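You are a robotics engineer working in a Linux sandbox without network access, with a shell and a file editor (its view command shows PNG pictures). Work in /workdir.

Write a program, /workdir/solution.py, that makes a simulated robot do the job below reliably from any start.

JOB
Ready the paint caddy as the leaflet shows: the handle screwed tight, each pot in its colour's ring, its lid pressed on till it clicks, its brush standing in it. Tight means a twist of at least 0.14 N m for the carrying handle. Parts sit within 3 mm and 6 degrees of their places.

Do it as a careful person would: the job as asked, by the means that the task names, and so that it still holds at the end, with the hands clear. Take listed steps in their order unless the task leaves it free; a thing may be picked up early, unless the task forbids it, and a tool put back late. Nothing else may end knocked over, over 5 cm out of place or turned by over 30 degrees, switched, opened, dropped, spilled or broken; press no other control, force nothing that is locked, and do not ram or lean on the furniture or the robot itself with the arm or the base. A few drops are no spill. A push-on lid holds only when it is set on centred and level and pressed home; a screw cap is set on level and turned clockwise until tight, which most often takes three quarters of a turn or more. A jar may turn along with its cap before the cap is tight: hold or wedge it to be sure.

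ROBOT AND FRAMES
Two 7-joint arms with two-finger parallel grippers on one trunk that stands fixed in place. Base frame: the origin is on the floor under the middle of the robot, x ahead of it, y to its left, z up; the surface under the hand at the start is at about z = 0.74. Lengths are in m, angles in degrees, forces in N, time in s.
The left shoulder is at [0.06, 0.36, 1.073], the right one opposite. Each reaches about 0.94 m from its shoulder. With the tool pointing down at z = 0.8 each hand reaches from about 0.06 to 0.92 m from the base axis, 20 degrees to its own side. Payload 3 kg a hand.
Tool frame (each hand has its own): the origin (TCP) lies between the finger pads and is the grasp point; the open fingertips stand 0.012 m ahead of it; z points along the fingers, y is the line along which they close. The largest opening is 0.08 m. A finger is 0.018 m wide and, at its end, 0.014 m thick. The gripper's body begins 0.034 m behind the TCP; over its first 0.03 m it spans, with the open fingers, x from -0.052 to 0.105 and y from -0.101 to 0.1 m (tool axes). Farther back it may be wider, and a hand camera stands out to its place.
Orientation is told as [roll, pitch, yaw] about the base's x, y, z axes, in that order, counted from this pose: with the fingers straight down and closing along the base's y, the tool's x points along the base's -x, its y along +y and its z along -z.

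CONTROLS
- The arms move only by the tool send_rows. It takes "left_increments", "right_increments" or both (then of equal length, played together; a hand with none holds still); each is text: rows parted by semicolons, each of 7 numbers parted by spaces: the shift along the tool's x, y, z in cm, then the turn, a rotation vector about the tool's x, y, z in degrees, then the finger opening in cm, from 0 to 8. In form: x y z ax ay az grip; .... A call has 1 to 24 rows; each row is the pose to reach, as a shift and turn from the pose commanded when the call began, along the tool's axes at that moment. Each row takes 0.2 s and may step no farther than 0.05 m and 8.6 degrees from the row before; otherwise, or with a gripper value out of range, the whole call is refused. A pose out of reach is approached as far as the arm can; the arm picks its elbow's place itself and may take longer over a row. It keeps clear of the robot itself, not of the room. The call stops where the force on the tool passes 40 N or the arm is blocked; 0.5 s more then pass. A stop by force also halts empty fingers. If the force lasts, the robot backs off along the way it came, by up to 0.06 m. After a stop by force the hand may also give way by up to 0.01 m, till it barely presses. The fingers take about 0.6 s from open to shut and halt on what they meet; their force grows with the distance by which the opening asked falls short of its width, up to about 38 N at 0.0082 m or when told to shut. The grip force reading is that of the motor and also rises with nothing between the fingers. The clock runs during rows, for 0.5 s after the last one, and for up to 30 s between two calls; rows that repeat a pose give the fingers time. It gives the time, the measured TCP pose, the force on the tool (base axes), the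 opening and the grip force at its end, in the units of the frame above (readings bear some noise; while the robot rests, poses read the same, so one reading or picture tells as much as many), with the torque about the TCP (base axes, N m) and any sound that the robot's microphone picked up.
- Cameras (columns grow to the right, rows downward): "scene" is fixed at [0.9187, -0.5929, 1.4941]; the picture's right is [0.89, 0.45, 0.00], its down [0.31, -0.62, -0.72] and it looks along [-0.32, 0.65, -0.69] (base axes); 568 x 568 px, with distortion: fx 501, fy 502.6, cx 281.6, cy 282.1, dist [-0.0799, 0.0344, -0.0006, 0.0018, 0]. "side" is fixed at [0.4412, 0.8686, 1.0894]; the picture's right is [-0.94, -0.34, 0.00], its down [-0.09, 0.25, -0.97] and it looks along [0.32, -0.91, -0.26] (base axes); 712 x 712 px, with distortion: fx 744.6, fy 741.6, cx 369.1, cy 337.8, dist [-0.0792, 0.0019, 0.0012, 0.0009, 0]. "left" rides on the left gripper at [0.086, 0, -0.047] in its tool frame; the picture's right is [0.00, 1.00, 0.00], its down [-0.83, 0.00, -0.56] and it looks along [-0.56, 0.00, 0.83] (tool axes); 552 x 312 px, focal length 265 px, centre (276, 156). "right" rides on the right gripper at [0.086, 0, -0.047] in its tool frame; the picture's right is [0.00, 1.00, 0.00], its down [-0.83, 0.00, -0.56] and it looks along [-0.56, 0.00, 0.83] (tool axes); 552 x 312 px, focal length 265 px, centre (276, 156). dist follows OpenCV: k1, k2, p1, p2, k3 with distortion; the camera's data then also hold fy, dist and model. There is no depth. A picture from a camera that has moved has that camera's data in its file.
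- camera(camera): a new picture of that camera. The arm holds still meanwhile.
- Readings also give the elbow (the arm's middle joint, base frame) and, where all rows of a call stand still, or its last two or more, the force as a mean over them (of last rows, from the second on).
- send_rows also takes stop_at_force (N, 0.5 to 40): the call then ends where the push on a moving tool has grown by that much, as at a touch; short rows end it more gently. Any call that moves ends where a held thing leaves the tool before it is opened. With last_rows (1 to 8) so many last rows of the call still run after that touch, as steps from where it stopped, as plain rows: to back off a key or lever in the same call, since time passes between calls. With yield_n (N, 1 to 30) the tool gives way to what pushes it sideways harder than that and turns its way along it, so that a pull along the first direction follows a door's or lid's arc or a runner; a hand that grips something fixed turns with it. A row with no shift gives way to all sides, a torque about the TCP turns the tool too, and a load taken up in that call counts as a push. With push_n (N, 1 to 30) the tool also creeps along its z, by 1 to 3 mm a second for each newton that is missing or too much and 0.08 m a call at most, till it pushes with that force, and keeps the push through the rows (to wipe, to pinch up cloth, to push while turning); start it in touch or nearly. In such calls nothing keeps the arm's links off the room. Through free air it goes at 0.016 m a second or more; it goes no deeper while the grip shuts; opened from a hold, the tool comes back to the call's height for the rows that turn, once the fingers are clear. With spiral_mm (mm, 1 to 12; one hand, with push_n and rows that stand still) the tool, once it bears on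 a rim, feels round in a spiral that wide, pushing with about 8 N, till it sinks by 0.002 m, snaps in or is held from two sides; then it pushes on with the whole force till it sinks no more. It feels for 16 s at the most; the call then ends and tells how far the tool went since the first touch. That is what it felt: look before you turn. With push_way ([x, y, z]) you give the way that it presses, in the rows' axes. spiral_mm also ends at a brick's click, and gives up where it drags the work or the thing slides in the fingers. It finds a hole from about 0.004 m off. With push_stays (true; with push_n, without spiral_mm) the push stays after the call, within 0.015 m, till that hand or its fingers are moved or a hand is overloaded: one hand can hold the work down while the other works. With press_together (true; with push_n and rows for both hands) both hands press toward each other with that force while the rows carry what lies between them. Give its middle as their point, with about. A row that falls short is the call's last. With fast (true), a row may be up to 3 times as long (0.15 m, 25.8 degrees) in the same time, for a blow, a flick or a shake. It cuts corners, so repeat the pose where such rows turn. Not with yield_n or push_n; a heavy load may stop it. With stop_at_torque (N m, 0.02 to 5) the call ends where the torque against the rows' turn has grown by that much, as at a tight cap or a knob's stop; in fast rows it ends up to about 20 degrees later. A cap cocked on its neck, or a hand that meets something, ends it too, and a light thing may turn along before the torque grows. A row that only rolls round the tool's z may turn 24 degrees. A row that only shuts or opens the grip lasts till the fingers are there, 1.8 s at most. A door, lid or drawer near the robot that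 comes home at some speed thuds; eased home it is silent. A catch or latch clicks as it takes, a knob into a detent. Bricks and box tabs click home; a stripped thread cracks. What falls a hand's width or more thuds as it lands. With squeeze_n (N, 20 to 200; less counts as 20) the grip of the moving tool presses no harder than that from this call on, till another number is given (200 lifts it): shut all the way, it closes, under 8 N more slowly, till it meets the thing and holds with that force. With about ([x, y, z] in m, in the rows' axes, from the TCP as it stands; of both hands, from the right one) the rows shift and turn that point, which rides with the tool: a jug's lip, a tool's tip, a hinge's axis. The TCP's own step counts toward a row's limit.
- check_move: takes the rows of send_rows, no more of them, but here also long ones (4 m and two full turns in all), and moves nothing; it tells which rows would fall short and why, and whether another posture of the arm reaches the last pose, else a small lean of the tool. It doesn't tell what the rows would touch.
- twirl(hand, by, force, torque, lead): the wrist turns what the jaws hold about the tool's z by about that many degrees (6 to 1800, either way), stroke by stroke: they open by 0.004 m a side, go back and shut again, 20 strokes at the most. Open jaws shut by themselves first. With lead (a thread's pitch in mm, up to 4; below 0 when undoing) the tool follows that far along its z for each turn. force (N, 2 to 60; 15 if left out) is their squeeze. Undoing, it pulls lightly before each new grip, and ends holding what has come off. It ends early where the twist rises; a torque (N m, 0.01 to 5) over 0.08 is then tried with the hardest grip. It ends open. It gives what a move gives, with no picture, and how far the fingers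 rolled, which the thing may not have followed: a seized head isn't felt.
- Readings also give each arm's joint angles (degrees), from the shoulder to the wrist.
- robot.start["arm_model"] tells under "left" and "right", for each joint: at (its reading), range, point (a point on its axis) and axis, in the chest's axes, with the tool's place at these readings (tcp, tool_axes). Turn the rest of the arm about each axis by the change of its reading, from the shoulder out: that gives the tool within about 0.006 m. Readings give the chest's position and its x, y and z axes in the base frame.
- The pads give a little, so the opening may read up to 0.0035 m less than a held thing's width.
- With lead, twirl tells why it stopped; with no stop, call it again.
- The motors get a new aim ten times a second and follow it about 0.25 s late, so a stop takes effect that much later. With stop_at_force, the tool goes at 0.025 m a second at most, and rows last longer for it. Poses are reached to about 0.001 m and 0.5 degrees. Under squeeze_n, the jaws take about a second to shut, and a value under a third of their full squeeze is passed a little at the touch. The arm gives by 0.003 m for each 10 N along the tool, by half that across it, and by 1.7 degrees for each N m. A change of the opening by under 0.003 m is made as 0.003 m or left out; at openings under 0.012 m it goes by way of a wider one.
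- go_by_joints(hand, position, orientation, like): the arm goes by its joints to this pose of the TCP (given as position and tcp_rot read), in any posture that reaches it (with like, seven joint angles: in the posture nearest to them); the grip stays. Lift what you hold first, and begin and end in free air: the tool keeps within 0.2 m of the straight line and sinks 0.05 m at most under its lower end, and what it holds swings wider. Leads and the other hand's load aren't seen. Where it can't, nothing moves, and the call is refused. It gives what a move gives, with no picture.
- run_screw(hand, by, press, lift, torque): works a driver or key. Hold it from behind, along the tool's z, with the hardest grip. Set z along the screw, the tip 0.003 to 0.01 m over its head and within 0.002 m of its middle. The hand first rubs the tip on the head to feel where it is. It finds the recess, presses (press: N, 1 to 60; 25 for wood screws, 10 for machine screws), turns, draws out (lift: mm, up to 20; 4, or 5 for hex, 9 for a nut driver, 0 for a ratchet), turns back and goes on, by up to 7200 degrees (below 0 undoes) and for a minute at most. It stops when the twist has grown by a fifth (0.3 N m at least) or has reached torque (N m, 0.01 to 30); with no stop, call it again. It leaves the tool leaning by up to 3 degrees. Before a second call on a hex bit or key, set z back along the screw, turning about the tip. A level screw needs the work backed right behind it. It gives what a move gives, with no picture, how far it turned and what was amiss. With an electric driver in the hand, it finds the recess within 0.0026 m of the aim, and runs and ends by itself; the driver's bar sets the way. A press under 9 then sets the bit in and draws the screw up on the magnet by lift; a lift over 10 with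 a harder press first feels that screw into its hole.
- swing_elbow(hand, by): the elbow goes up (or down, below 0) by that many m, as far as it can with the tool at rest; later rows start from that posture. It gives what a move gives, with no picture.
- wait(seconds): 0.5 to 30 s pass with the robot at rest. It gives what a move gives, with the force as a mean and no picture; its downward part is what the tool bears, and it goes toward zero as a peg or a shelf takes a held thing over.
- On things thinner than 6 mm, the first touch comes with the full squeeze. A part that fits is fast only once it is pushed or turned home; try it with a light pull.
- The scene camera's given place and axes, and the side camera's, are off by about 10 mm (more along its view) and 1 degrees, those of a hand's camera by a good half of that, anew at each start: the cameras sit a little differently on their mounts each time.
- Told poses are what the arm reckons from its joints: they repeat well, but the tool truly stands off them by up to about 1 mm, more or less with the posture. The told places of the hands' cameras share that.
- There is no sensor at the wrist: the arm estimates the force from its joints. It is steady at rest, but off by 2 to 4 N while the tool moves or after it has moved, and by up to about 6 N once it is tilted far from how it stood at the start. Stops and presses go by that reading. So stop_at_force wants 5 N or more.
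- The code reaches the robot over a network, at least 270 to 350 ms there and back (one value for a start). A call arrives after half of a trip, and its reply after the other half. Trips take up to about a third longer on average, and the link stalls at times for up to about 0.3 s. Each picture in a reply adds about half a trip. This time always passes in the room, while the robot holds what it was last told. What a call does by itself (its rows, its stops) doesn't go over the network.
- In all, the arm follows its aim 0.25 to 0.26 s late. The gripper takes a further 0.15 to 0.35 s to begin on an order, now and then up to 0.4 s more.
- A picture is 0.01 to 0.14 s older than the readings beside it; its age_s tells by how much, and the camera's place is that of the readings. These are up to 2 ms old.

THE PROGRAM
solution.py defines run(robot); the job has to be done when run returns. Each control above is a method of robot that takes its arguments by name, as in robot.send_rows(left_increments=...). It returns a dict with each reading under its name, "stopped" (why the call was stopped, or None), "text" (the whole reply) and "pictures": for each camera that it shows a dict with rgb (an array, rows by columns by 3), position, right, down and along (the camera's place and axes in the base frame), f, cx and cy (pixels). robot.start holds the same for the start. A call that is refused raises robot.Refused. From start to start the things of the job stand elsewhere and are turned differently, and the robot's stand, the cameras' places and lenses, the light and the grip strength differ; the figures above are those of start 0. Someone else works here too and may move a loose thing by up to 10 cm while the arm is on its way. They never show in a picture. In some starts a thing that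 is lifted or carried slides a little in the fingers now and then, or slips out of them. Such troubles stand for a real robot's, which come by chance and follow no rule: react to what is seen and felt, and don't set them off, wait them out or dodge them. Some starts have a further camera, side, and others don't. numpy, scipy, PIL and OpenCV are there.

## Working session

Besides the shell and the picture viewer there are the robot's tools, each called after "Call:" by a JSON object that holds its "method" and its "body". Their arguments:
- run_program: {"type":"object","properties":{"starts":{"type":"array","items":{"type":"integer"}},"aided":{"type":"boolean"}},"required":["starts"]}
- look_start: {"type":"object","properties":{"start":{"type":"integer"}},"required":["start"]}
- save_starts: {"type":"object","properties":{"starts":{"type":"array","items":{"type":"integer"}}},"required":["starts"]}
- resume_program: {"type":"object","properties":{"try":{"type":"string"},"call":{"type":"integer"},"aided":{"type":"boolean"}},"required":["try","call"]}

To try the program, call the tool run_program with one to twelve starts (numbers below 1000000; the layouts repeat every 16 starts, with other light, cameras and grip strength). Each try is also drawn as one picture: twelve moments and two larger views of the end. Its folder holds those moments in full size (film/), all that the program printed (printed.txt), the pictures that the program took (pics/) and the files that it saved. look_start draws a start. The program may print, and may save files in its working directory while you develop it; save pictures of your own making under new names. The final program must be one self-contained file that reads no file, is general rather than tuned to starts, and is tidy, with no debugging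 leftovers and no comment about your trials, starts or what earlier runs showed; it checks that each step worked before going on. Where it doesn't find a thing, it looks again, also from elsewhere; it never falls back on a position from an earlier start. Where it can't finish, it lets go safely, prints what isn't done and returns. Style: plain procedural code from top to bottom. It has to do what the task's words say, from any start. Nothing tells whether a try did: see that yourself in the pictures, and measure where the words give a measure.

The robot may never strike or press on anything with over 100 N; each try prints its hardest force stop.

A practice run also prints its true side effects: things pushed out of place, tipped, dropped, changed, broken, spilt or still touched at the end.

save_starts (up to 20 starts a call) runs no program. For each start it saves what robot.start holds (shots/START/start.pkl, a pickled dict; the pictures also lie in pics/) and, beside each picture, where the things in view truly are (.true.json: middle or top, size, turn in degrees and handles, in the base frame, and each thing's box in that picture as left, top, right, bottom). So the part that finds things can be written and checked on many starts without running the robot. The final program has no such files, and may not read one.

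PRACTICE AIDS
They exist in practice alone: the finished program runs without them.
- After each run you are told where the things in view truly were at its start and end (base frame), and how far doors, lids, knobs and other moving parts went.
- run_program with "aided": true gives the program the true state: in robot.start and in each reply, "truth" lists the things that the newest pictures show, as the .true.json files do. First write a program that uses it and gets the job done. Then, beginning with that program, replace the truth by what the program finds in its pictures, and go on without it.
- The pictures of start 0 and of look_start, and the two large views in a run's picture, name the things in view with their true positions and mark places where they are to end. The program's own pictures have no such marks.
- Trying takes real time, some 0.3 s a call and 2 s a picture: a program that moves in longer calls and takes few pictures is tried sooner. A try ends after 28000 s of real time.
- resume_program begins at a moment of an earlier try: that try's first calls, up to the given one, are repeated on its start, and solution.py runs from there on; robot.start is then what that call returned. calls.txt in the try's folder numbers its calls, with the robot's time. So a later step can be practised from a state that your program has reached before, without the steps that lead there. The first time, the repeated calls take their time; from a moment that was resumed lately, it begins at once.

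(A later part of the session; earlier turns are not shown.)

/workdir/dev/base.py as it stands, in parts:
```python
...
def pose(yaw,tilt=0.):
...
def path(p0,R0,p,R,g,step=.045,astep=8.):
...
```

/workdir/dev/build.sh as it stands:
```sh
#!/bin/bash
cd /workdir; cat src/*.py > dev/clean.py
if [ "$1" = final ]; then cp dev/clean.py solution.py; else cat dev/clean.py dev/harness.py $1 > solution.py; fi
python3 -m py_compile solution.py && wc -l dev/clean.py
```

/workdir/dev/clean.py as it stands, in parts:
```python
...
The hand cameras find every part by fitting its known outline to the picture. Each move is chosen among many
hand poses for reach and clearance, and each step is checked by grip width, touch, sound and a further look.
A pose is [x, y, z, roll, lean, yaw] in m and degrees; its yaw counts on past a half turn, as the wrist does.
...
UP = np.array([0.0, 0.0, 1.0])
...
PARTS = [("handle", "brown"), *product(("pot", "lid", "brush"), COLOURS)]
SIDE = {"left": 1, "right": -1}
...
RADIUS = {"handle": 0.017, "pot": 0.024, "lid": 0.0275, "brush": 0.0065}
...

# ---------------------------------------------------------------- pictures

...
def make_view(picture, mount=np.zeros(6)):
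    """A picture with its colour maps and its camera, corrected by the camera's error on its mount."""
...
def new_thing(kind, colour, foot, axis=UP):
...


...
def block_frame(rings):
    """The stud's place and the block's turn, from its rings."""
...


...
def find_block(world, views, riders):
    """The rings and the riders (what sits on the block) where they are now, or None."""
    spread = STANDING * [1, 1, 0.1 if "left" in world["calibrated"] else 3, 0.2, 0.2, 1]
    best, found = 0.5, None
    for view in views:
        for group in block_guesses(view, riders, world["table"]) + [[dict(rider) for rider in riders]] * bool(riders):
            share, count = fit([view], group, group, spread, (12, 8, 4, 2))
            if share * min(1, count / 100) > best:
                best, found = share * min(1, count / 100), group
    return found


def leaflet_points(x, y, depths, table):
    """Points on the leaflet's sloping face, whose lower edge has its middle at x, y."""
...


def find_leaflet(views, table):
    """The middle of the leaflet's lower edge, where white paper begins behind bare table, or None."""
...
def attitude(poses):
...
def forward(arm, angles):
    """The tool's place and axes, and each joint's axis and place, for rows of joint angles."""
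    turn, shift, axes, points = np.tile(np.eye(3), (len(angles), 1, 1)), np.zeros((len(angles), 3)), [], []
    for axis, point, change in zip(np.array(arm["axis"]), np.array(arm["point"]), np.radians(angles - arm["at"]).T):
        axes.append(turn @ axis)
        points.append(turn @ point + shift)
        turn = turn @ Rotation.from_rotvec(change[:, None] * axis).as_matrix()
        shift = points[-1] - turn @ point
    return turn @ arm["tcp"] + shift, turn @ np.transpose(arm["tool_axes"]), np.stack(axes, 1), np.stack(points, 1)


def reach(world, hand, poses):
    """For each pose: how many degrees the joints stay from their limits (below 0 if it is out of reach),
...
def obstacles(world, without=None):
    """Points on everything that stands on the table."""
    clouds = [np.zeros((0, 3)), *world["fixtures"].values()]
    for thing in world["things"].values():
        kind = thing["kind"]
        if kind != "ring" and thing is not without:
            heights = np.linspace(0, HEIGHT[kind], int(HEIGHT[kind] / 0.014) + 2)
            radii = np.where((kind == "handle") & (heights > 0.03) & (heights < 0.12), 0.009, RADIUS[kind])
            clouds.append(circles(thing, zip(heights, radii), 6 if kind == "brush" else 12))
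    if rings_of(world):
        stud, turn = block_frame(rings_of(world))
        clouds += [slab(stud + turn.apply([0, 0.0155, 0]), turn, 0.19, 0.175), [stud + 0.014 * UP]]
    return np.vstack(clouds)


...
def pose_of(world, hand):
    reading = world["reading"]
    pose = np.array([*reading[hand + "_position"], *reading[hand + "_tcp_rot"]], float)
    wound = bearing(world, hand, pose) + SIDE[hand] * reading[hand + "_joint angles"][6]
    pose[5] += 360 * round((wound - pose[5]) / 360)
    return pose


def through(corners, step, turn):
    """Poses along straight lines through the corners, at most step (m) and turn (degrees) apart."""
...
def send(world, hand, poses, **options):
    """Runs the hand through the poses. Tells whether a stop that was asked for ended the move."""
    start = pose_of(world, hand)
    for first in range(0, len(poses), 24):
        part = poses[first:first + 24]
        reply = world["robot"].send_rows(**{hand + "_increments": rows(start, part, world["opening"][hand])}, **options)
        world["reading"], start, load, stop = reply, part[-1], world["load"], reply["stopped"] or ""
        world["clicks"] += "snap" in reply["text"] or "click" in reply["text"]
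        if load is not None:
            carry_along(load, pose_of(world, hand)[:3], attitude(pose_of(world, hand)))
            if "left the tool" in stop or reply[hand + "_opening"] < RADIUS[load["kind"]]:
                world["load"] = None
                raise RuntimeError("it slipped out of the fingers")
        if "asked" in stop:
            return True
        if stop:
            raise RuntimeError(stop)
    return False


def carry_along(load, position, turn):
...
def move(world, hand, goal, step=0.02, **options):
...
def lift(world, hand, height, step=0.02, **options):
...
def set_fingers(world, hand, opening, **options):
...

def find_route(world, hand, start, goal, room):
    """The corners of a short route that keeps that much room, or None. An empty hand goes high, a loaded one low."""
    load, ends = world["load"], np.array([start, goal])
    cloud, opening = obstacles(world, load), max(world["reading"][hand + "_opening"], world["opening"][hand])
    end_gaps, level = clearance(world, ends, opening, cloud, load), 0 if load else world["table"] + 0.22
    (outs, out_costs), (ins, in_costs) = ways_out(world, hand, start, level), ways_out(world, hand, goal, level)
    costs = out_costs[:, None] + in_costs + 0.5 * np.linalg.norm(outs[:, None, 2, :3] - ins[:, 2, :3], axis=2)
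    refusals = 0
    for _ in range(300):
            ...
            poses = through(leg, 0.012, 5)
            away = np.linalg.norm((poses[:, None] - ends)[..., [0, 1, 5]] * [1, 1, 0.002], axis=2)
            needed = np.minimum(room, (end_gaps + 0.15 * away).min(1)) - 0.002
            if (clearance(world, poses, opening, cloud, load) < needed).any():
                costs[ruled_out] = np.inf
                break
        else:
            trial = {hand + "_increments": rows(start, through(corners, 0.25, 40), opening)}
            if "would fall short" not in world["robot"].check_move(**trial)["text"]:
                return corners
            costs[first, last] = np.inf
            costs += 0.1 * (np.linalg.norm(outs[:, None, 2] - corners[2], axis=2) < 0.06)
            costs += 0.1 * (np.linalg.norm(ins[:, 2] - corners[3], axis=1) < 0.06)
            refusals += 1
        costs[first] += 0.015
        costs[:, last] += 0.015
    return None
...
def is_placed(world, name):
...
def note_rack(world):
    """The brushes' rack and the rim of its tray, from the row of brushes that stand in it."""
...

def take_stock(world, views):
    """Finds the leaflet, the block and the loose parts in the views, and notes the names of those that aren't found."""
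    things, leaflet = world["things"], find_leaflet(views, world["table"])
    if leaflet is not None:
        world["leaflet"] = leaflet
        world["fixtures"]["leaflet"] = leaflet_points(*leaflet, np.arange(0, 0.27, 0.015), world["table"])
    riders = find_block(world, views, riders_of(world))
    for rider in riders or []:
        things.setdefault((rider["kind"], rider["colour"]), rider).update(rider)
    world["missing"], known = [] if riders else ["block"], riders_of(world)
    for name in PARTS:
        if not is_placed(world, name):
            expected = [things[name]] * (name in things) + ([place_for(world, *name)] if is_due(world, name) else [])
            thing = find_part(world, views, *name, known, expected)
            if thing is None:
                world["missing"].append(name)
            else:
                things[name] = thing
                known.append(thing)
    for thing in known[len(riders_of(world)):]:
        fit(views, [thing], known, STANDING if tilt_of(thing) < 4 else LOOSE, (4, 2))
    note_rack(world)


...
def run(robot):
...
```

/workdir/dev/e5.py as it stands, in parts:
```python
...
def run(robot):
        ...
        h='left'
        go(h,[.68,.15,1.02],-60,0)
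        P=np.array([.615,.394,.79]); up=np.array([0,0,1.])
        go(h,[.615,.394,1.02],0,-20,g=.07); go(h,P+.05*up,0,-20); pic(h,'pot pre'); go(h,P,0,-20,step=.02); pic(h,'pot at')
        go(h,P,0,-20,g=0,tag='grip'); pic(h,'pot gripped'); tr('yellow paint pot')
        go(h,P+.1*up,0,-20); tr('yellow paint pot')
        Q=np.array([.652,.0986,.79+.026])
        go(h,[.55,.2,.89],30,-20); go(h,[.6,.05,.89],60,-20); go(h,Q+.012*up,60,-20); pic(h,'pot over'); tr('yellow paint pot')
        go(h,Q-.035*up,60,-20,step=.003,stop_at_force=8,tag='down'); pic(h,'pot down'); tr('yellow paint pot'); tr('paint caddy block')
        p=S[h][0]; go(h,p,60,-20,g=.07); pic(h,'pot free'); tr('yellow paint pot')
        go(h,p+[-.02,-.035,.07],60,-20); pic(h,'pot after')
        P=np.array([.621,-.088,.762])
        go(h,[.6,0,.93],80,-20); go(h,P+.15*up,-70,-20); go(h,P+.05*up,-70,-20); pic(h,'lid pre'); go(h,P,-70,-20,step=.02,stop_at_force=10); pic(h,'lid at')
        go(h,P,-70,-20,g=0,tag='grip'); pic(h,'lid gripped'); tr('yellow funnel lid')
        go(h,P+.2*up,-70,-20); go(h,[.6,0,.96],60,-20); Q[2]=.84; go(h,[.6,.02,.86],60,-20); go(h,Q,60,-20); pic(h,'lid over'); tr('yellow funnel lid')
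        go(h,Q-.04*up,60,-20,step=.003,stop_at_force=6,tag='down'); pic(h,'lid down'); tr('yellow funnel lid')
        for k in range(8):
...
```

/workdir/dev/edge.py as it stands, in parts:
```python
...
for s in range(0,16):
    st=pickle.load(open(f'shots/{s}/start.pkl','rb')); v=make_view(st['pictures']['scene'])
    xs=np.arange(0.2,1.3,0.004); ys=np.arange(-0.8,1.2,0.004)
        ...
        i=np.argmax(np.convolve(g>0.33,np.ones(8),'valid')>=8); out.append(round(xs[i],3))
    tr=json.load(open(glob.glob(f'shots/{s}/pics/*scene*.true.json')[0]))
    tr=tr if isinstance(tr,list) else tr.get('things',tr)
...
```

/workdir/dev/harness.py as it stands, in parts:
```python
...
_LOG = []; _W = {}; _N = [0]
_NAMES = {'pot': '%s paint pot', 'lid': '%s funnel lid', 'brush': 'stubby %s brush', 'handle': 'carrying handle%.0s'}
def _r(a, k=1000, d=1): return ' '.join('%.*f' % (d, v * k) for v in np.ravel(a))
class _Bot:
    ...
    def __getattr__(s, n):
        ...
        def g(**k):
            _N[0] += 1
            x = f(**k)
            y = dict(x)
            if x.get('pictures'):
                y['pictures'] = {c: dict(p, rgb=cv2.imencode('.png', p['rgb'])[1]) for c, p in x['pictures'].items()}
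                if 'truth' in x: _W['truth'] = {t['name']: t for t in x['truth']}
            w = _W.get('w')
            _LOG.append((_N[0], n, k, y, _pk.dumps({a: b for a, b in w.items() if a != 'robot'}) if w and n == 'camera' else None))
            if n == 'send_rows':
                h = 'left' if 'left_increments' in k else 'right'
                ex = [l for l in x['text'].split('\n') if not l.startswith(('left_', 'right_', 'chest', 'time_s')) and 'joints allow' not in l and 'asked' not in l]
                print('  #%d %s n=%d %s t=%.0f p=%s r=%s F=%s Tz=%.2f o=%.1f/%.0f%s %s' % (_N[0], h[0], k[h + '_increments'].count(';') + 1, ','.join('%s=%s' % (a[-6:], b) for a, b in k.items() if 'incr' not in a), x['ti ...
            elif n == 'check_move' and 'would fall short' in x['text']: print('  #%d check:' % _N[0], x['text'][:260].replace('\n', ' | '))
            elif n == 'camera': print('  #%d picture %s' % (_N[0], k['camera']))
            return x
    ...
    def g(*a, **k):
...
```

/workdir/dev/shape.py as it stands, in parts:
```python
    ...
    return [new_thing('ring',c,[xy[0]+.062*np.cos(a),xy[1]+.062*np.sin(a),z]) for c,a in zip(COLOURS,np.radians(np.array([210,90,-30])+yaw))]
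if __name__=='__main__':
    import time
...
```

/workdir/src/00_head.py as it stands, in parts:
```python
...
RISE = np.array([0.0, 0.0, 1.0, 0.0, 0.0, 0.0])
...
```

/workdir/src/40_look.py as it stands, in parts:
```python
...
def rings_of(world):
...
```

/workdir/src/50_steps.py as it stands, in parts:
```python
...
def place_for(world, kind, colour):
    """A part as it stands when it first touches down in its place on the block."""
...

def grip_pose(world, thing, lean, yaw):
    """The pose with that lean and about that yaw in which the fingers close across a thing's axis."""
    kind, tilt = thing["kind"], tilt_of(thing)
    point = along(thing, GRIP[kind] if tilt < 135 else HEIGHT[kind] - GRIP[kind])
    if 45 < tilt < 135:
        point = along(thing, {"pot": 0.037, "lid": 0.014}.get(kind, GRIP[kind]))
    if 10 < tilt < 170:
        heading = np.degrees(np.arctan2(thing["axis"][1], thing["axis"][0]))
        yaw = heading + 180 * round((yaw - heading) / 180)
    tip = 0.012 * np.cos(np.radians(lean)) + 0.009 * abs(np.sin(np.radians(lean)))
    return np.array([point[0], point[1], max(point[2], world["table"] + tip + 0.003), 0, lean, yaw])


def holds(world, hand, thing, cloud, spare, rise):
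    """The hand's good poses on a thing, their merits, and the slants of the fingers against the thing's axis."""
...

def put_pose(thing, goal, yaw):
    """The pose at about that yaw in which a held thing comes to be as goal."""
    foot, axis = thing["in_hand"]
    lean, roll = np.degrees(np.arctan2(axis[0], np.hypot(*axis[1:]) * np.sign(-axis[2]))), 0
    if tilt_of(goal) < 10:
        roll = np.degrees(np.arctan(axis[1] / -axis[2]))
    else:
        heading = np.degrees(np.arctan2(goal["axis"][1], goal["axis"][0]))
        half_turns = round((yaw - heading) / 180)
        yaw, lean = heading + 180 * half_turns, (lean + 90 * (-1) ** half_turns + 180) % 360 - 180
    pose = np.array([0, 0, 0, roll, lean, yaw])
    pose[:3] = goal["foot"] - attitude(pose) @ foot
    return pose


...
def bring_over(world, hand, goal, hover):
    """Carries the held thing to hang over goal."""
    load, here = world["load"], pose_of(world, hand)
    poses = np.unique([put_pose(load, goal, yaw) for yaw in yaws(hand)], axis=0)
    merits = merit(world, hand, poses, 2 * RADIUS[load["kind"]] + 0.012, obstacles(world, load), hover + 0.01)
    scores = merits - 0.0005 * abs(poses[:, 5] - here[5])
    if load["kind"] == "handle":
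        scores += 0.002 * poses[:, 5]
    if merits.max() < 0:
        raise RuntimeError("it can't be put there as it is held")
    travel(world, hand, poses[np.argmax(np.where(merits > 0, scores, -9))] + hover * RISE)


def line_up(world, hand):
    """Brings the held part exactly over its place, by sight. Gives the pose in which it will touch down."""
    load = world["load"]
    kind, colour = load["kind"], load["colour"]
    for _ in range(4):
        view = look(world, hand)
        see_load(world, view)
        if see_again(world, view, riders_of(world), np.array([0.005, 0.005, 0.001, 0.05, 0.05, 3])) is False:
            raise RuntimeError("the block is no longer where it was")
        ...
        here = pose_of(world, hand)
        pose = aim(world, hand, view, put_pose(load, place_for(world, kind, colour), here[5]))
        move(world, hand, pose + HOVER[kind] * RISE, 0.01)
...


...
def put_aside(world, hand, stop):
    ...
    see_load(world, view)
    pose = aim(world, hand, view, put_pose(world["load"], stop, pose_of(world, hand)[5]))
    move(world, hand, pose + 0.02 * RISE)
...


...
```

```bash
cd /workdir && cat > dev/mock.py <<'EOF'
import sys,pickle,json,glob,copy,time; sys.path.insert(0,'dev')
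import clean as C
from clean import *
NAMES = {'pot': '%s paint pot', 'lid': '%s funnel lid', 'brush': 'stubby %s brush', 'handle': 'carrying handle%.0s'}
S={}
real={k:getattr(C,k) for k in ('take_stock','find_route','plan','clearance')}
def layout(s):
    st=pickle.load(open(f'shots/{s}/start.pkl','rb'))
    tr=json.load(open(glob.glob(f'shots/{s}/pics/*scene*.true.json')[0])); tr={t['name']:t for t in (tr if isinstance(tr,list) else tr['things'])}
    v=make_view(st['pictures']['scene'])
    w={'table':0.74,'calibrated':set()}
    rings=find_block(w,[v],[])
    b=tr['paint caddy block']; stud,turn=block_frame(rings)
    shift=np.array([*b['centre'][:2],0.77])-turn.apply([0,0.0155,0])-stud
    things={}
    for r in rings: r['foot']=r['foot']+shift; r['foot'][2]=0.77; r['axis']=UP.copy(); things['ring',r['colour']]=r
    for k,c in PARTS:
        t=tr[NAMES[k]%c]; things[k,c]=new_thing(k,c,[*t['centre'][:2],0.744])
    lf=find_leaflet([v],0.74)
    return st,things,lf
class Bot:
    Refused=KeyError
    def __init__(s,st): s.start=st
    def check_move(s,**k):
        S['checks']+=1
        hand='left' if 'left_increments' in k else 'right'
        P=S['last_rows']; w=dict(S['w']); w['arms']=copy.deepcopy(w['arms'])
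        w['arms'][hand]['range']=(np.array(w['arms'][hand]['range'])+np.array([[-6,-6,-6,-18,-6,-6,-6],[6]*7]).T).tolist()
        P=through(np.vstack([S['pose'][hand],P]),0.08,30)
        return {'text':'would fall short' if (reach(w,hand,P)[0]<0).any() else 'ok'}
def rows(start,poses,opening): S['last_rows']=poses; return ''
def pose_of(w,h): S['w']=w; return S['pose'][h].copy()
def send(w,h,poses,**o):
    load=w['load']; cloud=obstacles(w,load)
    S['pose'][h]=np.array(poses[-1]); S['time']+=0.2*len(poses)+1
    w['reading']=dict(w['reading']); w['reading'][h+'_force']=[0,0,0]
    if w['opening'][h]==0:
        if w['reading'][h+'_opening']!=S.get('width'): pass
        w['reading'][h+'_opening']=S['width']
    else: w['reading'][h+'_opening']=w['opening'][h]
    if load is not None:
        carry_along(load,S['pose'][h][:3],attitude(S['pose'][h])); S['true'][load['kind'],load['colour']].update(foot=load['foot'].copy(),axis=load['axis'].copy())
    return False
def look(w,h): p=S['pose'][h]; return {'tool':p[:3].copy(),'tool_axes':attitude(p)}
def see_again(w,v,g,*a): S['width']=2*RADIUS.get(g[0]['kind'],0); return True
def take_stock(w,views):
    for n,t in S['true'].items():
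        if not is_placed(w,n): w['things'][n]=copy.deepcopy(t)
    if S['lf'] is not None: w['leaflet']=S['lf']; w['fixtures']['leaflet']=leaflet_points(*S['lf'],np.arange(0,0.27,0.015),0.74)
    w['missing']=[]; note_rack(w)
def lower(w,h,pose): C.move(w,h,pose); return 0
def screw_tight(w,h):
    w['load']=None; w['fast'].add(('handle','brown')); C.set_fingers(w,h,0.05); C.lift(w,h,0.055)
def find_route(w,h,a,b,room):
    t=time.time(); r=real['find_route'](w,h,a,b,room); S['rt'].append(time.time()-t)
    if r is None: print('   no route at',room,h,a.round(3),b.round(3),'load' if w['load'] else '')
    return r
def plan(w,t):
    r=real['plan'](w,t); S['plans'].append(r[0][0]+('' if r[2] is None else '*')); return r
for k,f in dict(rows=rows,pose_of=pose_of,send=send,look=look,see_again=see_again,take_stock=take_stock,lower=lower,screw_tight=screw_tight,find_route=find_route,plan=plan,
    see_load=lambda w,v:None,fit=lambda *a,**k:(1,100),press_home=lambda w,h:True,find_block=lambda w,v,r:[dict(x) for x in r]).items(): setattr(C,k,f)
_cache={}
def go(s,change=None):
    if s not in _cache: _cache[s]=layout(s)
    st,things,lf=copy.deepcopy(_cache[s])
    if change: change(things)
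    S.update(true=things,lf=lf,checks=0,time=0,rt=[],plans=[],width=0.05,pose={h:np.array([*st[h+'_position'],*st[h+'_tcp_rot']],float) for h in SIDE})
    t=time.time(); C.run(Bot(st))
    print(s,'plans',' '.join(S['plans']),'checks',S['checks'],'routes',len(S['rt']),'%.1fs max %.1f'%(sum(S['rt']),max(S['rt'])),'sim %.0f real %.0f'%(S['time'],time.time()-t),flush=True)
if __name__=='__main__':
    for s in map(int,sys.argv[1:]): go(s)
EOF
(python3 dev/mock.py 0 1 2 3 4 5 6 7 > /tmp/a.txt 2>&1 &  OMP_NUM_THREADS=1 python3 dev/mock.py 8 9 10 11 12 13 14 15 > /tmp/b.txt 2>&1; wait); cut -c1-220 /tmp/a.txt /tmp/b.txt | head -90
```

```text
The paint caddy is ready.
0 plans l l l l l l r r l r checks 44 routes 44 5.2s max 0.8 sim 320 real 12
The paint caddy is ready.
1 plans l l l l l l r l l l checks 42 routes 42 5.3s max 0.9 sim 311 real 13
The paint caddy is ready.
2 plans l l l l l l l l l l checks 40 routes 40 3.9s max 0.5 sim 288 real 11
The paint caddy is ready.
3 plans l l l l l l l l l l checks 40 routes 40 4.4s max 0.7 sim 294 real 12
The paint caddy is ready.
4 plans l l l l l l r l l l checks 42 routes 42 5.8s max 1.0 sim 312 real 13
The paint caddy is ready.
5 plans l l l l l l l r l l checks 42 routes 42 7.2s max 1.5 sim 309 real 15
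Traceback (most recent call last):
  File "/workdir/dev/mock.py", line 71, in <module>
    for s in map(int,sys.argv[1:]): go(s)
                                    ~~^^^
  File "/workdir/dev/mock.py", line 64, in go
    if s not in _cache: _cache[s]=layout(s)
                                  ~~~~~~^^^
  File "/workdir/dev/mock.py", line 13, in layout
    b=tr['paint caddy block']; stud,turn=block_frame(rings)
                                         ~~~~~~~~~~~^^^^^^^
  File "/workdir/dev/clean.py", line 296, in block_frame
    stud = np.mean([ring["foot"] for ring in rings], axis=0)
                                             ^^^^^
TypeError: 'NoneType' object is not iterable
   no route at 0.018 left [  0.834   0.461   0.833   0.    -30.    100.   ] [  0.783   0.084   0.826   0.    -30.     70.   ] load
The paint caddy is ready.
8 plans l l l l r l r r l r checks 47 routes 47 7.6s max 1.8 sim 328 real 14
The paint caddy is ready.
9 plans l l l l r r r r l r checks 44 routes 44 4.0s max 0.3 sim 318 real 12
The paint caddy is ready.
10 plans l l l l l l l r l l checks 42 routes 42 4.4s max 0.5 sim 304 real 12
Traceback (most recent call last):
  File "/workdir/dev/mock.py", line 71, in <module>
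    for s in map(int,sys.argv[1:]): go(s)
                                    ~~^^^
  File "/workdir/dev/mock.py", line 64, in go
    if s not in _cache: _cache[s]=layout(s)
                                  ~~~~~~^^^
  File "/workdir/dev/mock.py", line 13, in layout
    b=tr['paint caddy block']; stud,turn=block_frame(rings)
                                         ~~~~~~~~~~~^^^^^^^
  File "/workdir/dev/clean.py", line 296, in block_frame
    stud = np.mean([ring["foot"] for ring in rings], axis=0)
                                             ^^^^^
TypeError: 'NoneType' object is not iterable
```

```bash
cd /workdir && python3 - <<'EOF'
s=open('dev/mock.py').read()
s=s.replace("""    rings=find_block(w,[v],[])
""","""    rings=find_block(w,[v],[]) or find_block(w,[make_view(st['pictures']['left'])],[])
    if rings is None: return layout(s+16)
""")
open('dev/mock.py','w').write(s)
EOF
export OMP_NUM_THREADS=1; (python3 dev/mock.py 6 7 11 > /tmp/a.txt 2>&1 &  python3 dev/mock.py 12 13 14 15 > /tmp/b.txt 2>&1; wait); cut -c1-220 /tmp/a.txt /tmp/b.txt | head -60
```

```text
The paint caddy is ready.
6 plans l l l l l l l l l l checks 40 routes 40 4.6s max 0.6 sim 301 real 12
The paint caddy is ready.
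7 plans l l l l l l l l l l checks 40 routes 40 5.2s max 1.4 sim 288 real 12
   no route at 0.018 left [ 5.13e-01  1.16e-01  8.05e-01  0.00e+00 -2.00e+01 -1.20e+02] [   0.778    0.17     0.845   -0.     -20.    -130.   ] load
The paint caddy is ready.
11 plans l l l l r* l l l l l r checks 48 routes 47 6.8s max 2.1 sim 332 real 16
The paint caddy is ready.
12 plans l l l l l l l l l l checks 40 routes 40 4.3s max 0.5 sim 291 real 12
The paint caddy is ready.
13 plans l l l l l l l l l l checks 40 routes 40 4.5s max 0.9 sim 290 real 12
red brush: it can't be put there as it is held
red brush: no hand can take it where it is
red brush: no hand can take it where it is
red brush: no hand can take it where it is
red brush: no hand can take it where it is
red brush: no hand can take it where it is
red brush: no hand can take it where it is
red brush: no hand can take it where it is
red brush: no hand can take it where it is
red brush: no hand can take it where it is
red brush: no hand can take it where it is
red brush: no hand can take it where it is
red brush: no hand can take it where it is
red brush: no hand can take it where it is
red brush: no hand can take it where it is
red brush: no hand can take it where it is
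Not done: the red brush
14 plans l l l l l l r r* l l checks 86 routes 86 8.6s max 0.8 sim 471 real 54
   no route at 0.018 left [ 7.04e-01  4.20e-02  8.51e-01  0.00e+00 -2.00e+01 -1.80e+02] [   0.741    0.44     0.843    0.     -20.    -160.   ] 
   no route at 0.018 left [  0.665  -0.135   0.809   0.    -20.    -50.   ] [ 7.04e-01  4.20e-02  8.45e-01  0.00e+00 -2.00e+01 -1.80e+02] load
   no route at 0.018 left [ 7.04e-01  4.20e-02  8.75e-01  0.00e+00 -2.00e+01 -1.80e+02] [  0.751  -0.138   0.819   0.    -20.    -40.   ] 
The paint caddy is ready.
15 plans l l l l l l l r l l checks 66 routes 45 8.5s max 2.0 sim 305 real 17
```

```bash
cd /workdir && cat > dev/dbg14.py <<'EOF'
import sys; sys.path.insert(0,'dev')
from mock import *
import mock
old=C.plan
def plan(w,t):
    if t['kind']=='brush' and t['colour']=='red':
        cloud=obstacles(w,t); home=place_for(w,'brush','red')
        print('brush',t['foot'].round(3),'home',home['foot'].round(3),'stud',block_frame(rings_of(w))[0].round(3),'leaflet',w['leaflet'])
        for h in SIDE:
            for nm,x,sp,rise in (('pick',t,0.018,0.06),('put',home,0.012,0.085)):
                p,m,s=holds(w,h,x,cloud,sp,rise)
                print(h,nm,{int(l):(int(p[p[:,4]==l,5].min()),int(p[p[:,4]==l,5].max()),round(m[p[:,4]==l].max(),2)) for l in np.unique(p[:,4])})
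        r=old(w,t); print(r); 
        if len(S['plans'])>8: sys.exit()
        return r
    return old(w,t)
C.plan=plan
go(14)
print(S['w']['arms']['left']['range'])
EOF
python3 dev/dbg14.py 2>&1 | sed 's/np.float64//g' | cut -c1-500 | head -30; python3 -c "
import pickle;print(pickle.load(open('shots/14/start.pkl','rb'))['arm_model']['left'])" | cut -c1-900
```

```text
brush [ 0.765 -0.242  0.744] home [0.721 0.167 0.756] stud [0.665 0.142 0.77 ] leaflet [0.91 0.08]
left pick {}
left put {-60: (-130, -70, (1.3)), -50: (-140, -70, (1.3)), -40: (-150, -80, (1.3)), -30: (-170, -90, (1.3)), -20: (-220, -100, (1.3)), -10: (-210, 60, (1.18)), 0: (-200, 70, (1.23)), 10: (-120, 80, (1.3)), 20: (-40, 80, (1.3)), 30: (-40, 90, (1.3)), 40: (30, 100, (1.3)), 50: (40, 110, (1.3)), 60: (50, 110, (1.3))}
right pick {-60: (80, 110, (1.3)), -50: (-30, 120, (1.3)), -40: (-40, 130, (1.3)), -30: (-80, 140, (1.3)), -20: (-80, 210, (1.3)), -10: (-90, 210, (1.3)), 0: (-100, 210, (1.3)), 10: (-100, 200, (1.3)), 20: (-110, 200, (1.3)), 30: (-130, 160, (1.3)), 40: (-140, 150, (1.3)), 50: (-100, 150, (1.3)), 60: (-100, 100, (1.3))}
right put {}
('right', array([  0.765,  -0.242,   0.864,   0.   , -50.   ,  90.   ]), {'kind': 'brush', 'colour': 'red', 'foot': array([0.4618549 , 0.02055457, 0.7465    ]), 'axis': array([6.123234e-17, 1.000000e+00, 0.000000e+00])})
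red brush: it can't be put there as it is held
brush [ 0.765 -0.242  0.524] home [0.721 0.167 0.756] stud [0.665 0.142 0.77 ] leaflet [0.91 0.08]
left pick {}
left put {-60: (-130, -70, (1.3)), -50: (-140, -70, (1.3)), -40: (-150, -80, (1.3)), -30: (-170, -90, (1.3)), -20: (-220, -100, (1.3)), -10: (-210, 60, (1.18)), 0: (-200, 70, (1.23)), 10: (-120, 80, (1.3)), 20: (-40, 80, (1.3)), 30: (-40, 90, (1.3)), 40: (30, 100, (1.3)), 50: (40, 110, (1.3)), 60: (50, 110, (1.3))}
right pick {}
right put {}
red brush: no hand can take it where it is
brush [ 0.765 -0.242  0.524] home [0.721 0.167 0.756] stud [0.665 0.142 0.77 ] leaflet [0.91 0.08]
left pick {}
left put {-60: (-130, -70, (1.3)), -50: (-140, -70, (1.3)), -40: (-150, -80, (1.3)), -30: (-170, -90, (1.3)), -20: (-220, -100, (1.3)), -10: (-210, 60, (1.18)), 0: (-200, 70, (1.23)), 10: (-120, 80, (1.3)), 20: (-40, 80, (1.3)), 30: (-40, 90, (1.3)), 40: (30, 100, (1.3)), 50: (40, 110, (1.3)), 60: (50, 110, (1.3))}
right pick {}
right put {}
red brush: no hand can take it where it is
brush [ 0.765 -0.242  0.524] home [0.721 0.167 0.756] stud [0.665 0.142 0.77 ] leaflet [0.91 0.08]
left pick {}
left put {-60: (-130, -70, (1.3)), -50: (-140, -70, (1.3)), -40: (-150, -80, (1.3)), -30: (-170, -90, (1.3)), -20: (-220, -100, (1.3)), -10: (-210, 60, (1.18)), 0: (-200, 70, (1.23)), 10: (-120, 80, (1.3)), 20: (-40, 80, (1.3)), 30: (-40, 90, (1.3)), 40: (30, 100, (1.3)), 50: (40, 110, (1.3)), 60: (50, 110, (1.3))}
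right pick {}
right put {}
red brush: no hand can take it where it is
brush [ 0.765 -0.242  0.524] home [0.721 0.167 0.756] stud [0.665 0.142 0.77 ] leaflet [0.91 0.08]
left pick {}
left put {-60: (-130, -70, (1.3)), -50: (-140, -70, (1.3)), -40: (-150, -80, (1.3)), -30: (-170, -90, (1.3)), -20: (-220, -100, (1.3)), -10: (-210, 60, (1.18)), 0: (-200, 70, (1.23)), 10: (-120, 80, (1.3)), 20: (-40, 80, (1.3)), 30: (-40, 90, (1.3)), 40: (30, 100, (1.3)), 50: (40, 110, (1.3)), 60: (50, 110, (1.3))}
right pick {}
right put {}
{'at': [20.41, -1.75, 4.43, 118.85, 0.12, 62.98, 24.81], 'range': [[-164.0, 164.0], [-99.0, 99.0], [-164.0, 164.0], [6.0, 174.0], [-164.0, 164.0], [-33.0, 179.0], [-209.0, 119.0]], 'point': [[0.06, 0.36, 0.0], [0.06, 0.36, 0.0], [0.0509, 0.3634, 0.3159], [0.1258, 0.3287, 0.3184], [0.4702, 0.1695, 0.2169], [0.4702, 0.1695, 0.2169], [0.55, 0.1327, 0.1098]], 'axis': [[0.0, 0.0, -1.0], [0.3488, 0.9372, 0.0], [0.0287, -0.0107, -0.9995], [0.4202, 0.9074, 0.0024], [-0.8083, 0.3731, 0.4555], [0.4193, 0.9079, 0.0005], [0.001, -0.001, 1.0]], 'slides': [False, False, False, False, False, False, False], 'tcp': [0.5499, 0.1328, 0.0098], 'tool_axes': [[-1.0, -0.0004, 0.001], [-0.0004, 1.0, 0.001], [-0.001, 0.001, -1.0]]}
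```

```bash
cd /workdir && cat > dev/ed.py <<'EOF'
def sub(path, old, new, count=1):
    path='/workdir/src/'+path if '/' not in path else path
    s=open(path).read(); assert s.count(old)>=1, (path, old[:60]); open(path,'w').write(s.replace(old,new,count))
def cut(path, start, end, new):
    path='/workdir/src/'+path if '/' not in path else path
    s=open(path).read(); i=s.index(start); j=s.index(end,i) if end else len(s); open(path,'w').write(s[:i]+new+s[j:])
EOF
python3 - <<'EOF'
import sys; sys.path.insert(0,'/workdir/dev')
from ed import *
sub('50_steps.py','''def grip_pose(world''','''def over_table(world, pose):
    """The pose, raised if need be so that the fingertips stay clear of the table."""
    lean = np.radians(pose[4])
    tip = pose[2] - 0.012 * np.cos(lean) - 0.009 * abs(np.sin(lean))
    return pose + max(world["table"] + 0.003 - tip, 0) * RISE


def grip_pose(world''')
sub('50_steps.py','''    tip = 0.012 * np.cos(np.radians(lean)) + 0.009 * abs(np.sin(np.radians(lean)))
    return np.array([point[0], point[1], max(point[2], world["table"] + tip + 0.003), 0, lean, yaw])
''','''    return over_table(world, np.array([*point, 0, lean, yaw]))
''')
sub('50_steps.py','def put_pose(thing, goal, yaw):','def put_pose(world, thing, goal, yaw):')
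sub('50_steps.py','''    pose[:3] = goal["foot"] - attitude(pose) @ foot
    return pose
''','''    pose[:3] = goal["foot"] - attitude(pose) @ foot
    return over_table(world, pose)
''')
sub('50_steps.py','put_pose(load, goal, yaw)','put_pose(world, load, goal, yaw)')
sub('50_steps.py','put_pose(load, place_for','put_pose(world, load, place_for')
sub('50_steps.py','put_pose(world["load"], stop','put_pose(world, world["load"], stop')
sub('/workdir/dev/mock.py','def lower(w,h,pose): C.move(w,h,pose); return 0','''def lower(w,h,pose):
    C.move(w,h,pose); l=w['load']
    if abs(l['axis'][2])<0.3:
        l['foot'][2]=0.74+RADIUS[l['kind']]; S['true'][l['kind'],l['colour']]['foot'][2]=l['foot'][2]; l['in_hand']=((l['foot']-pose[:3])@attitude(pose),l['in_hand'][1])
    return 0''')
EOF
dev/build.sh; python3 dev/mock.py 14 | cut -c1-200
```

```text
1169 dev/clean.py
The paint caddy is ready.
14 plans l l l l l l r r* l l l checks 44 routes 44 6.0s max 0.9 sim 333 real 15
```

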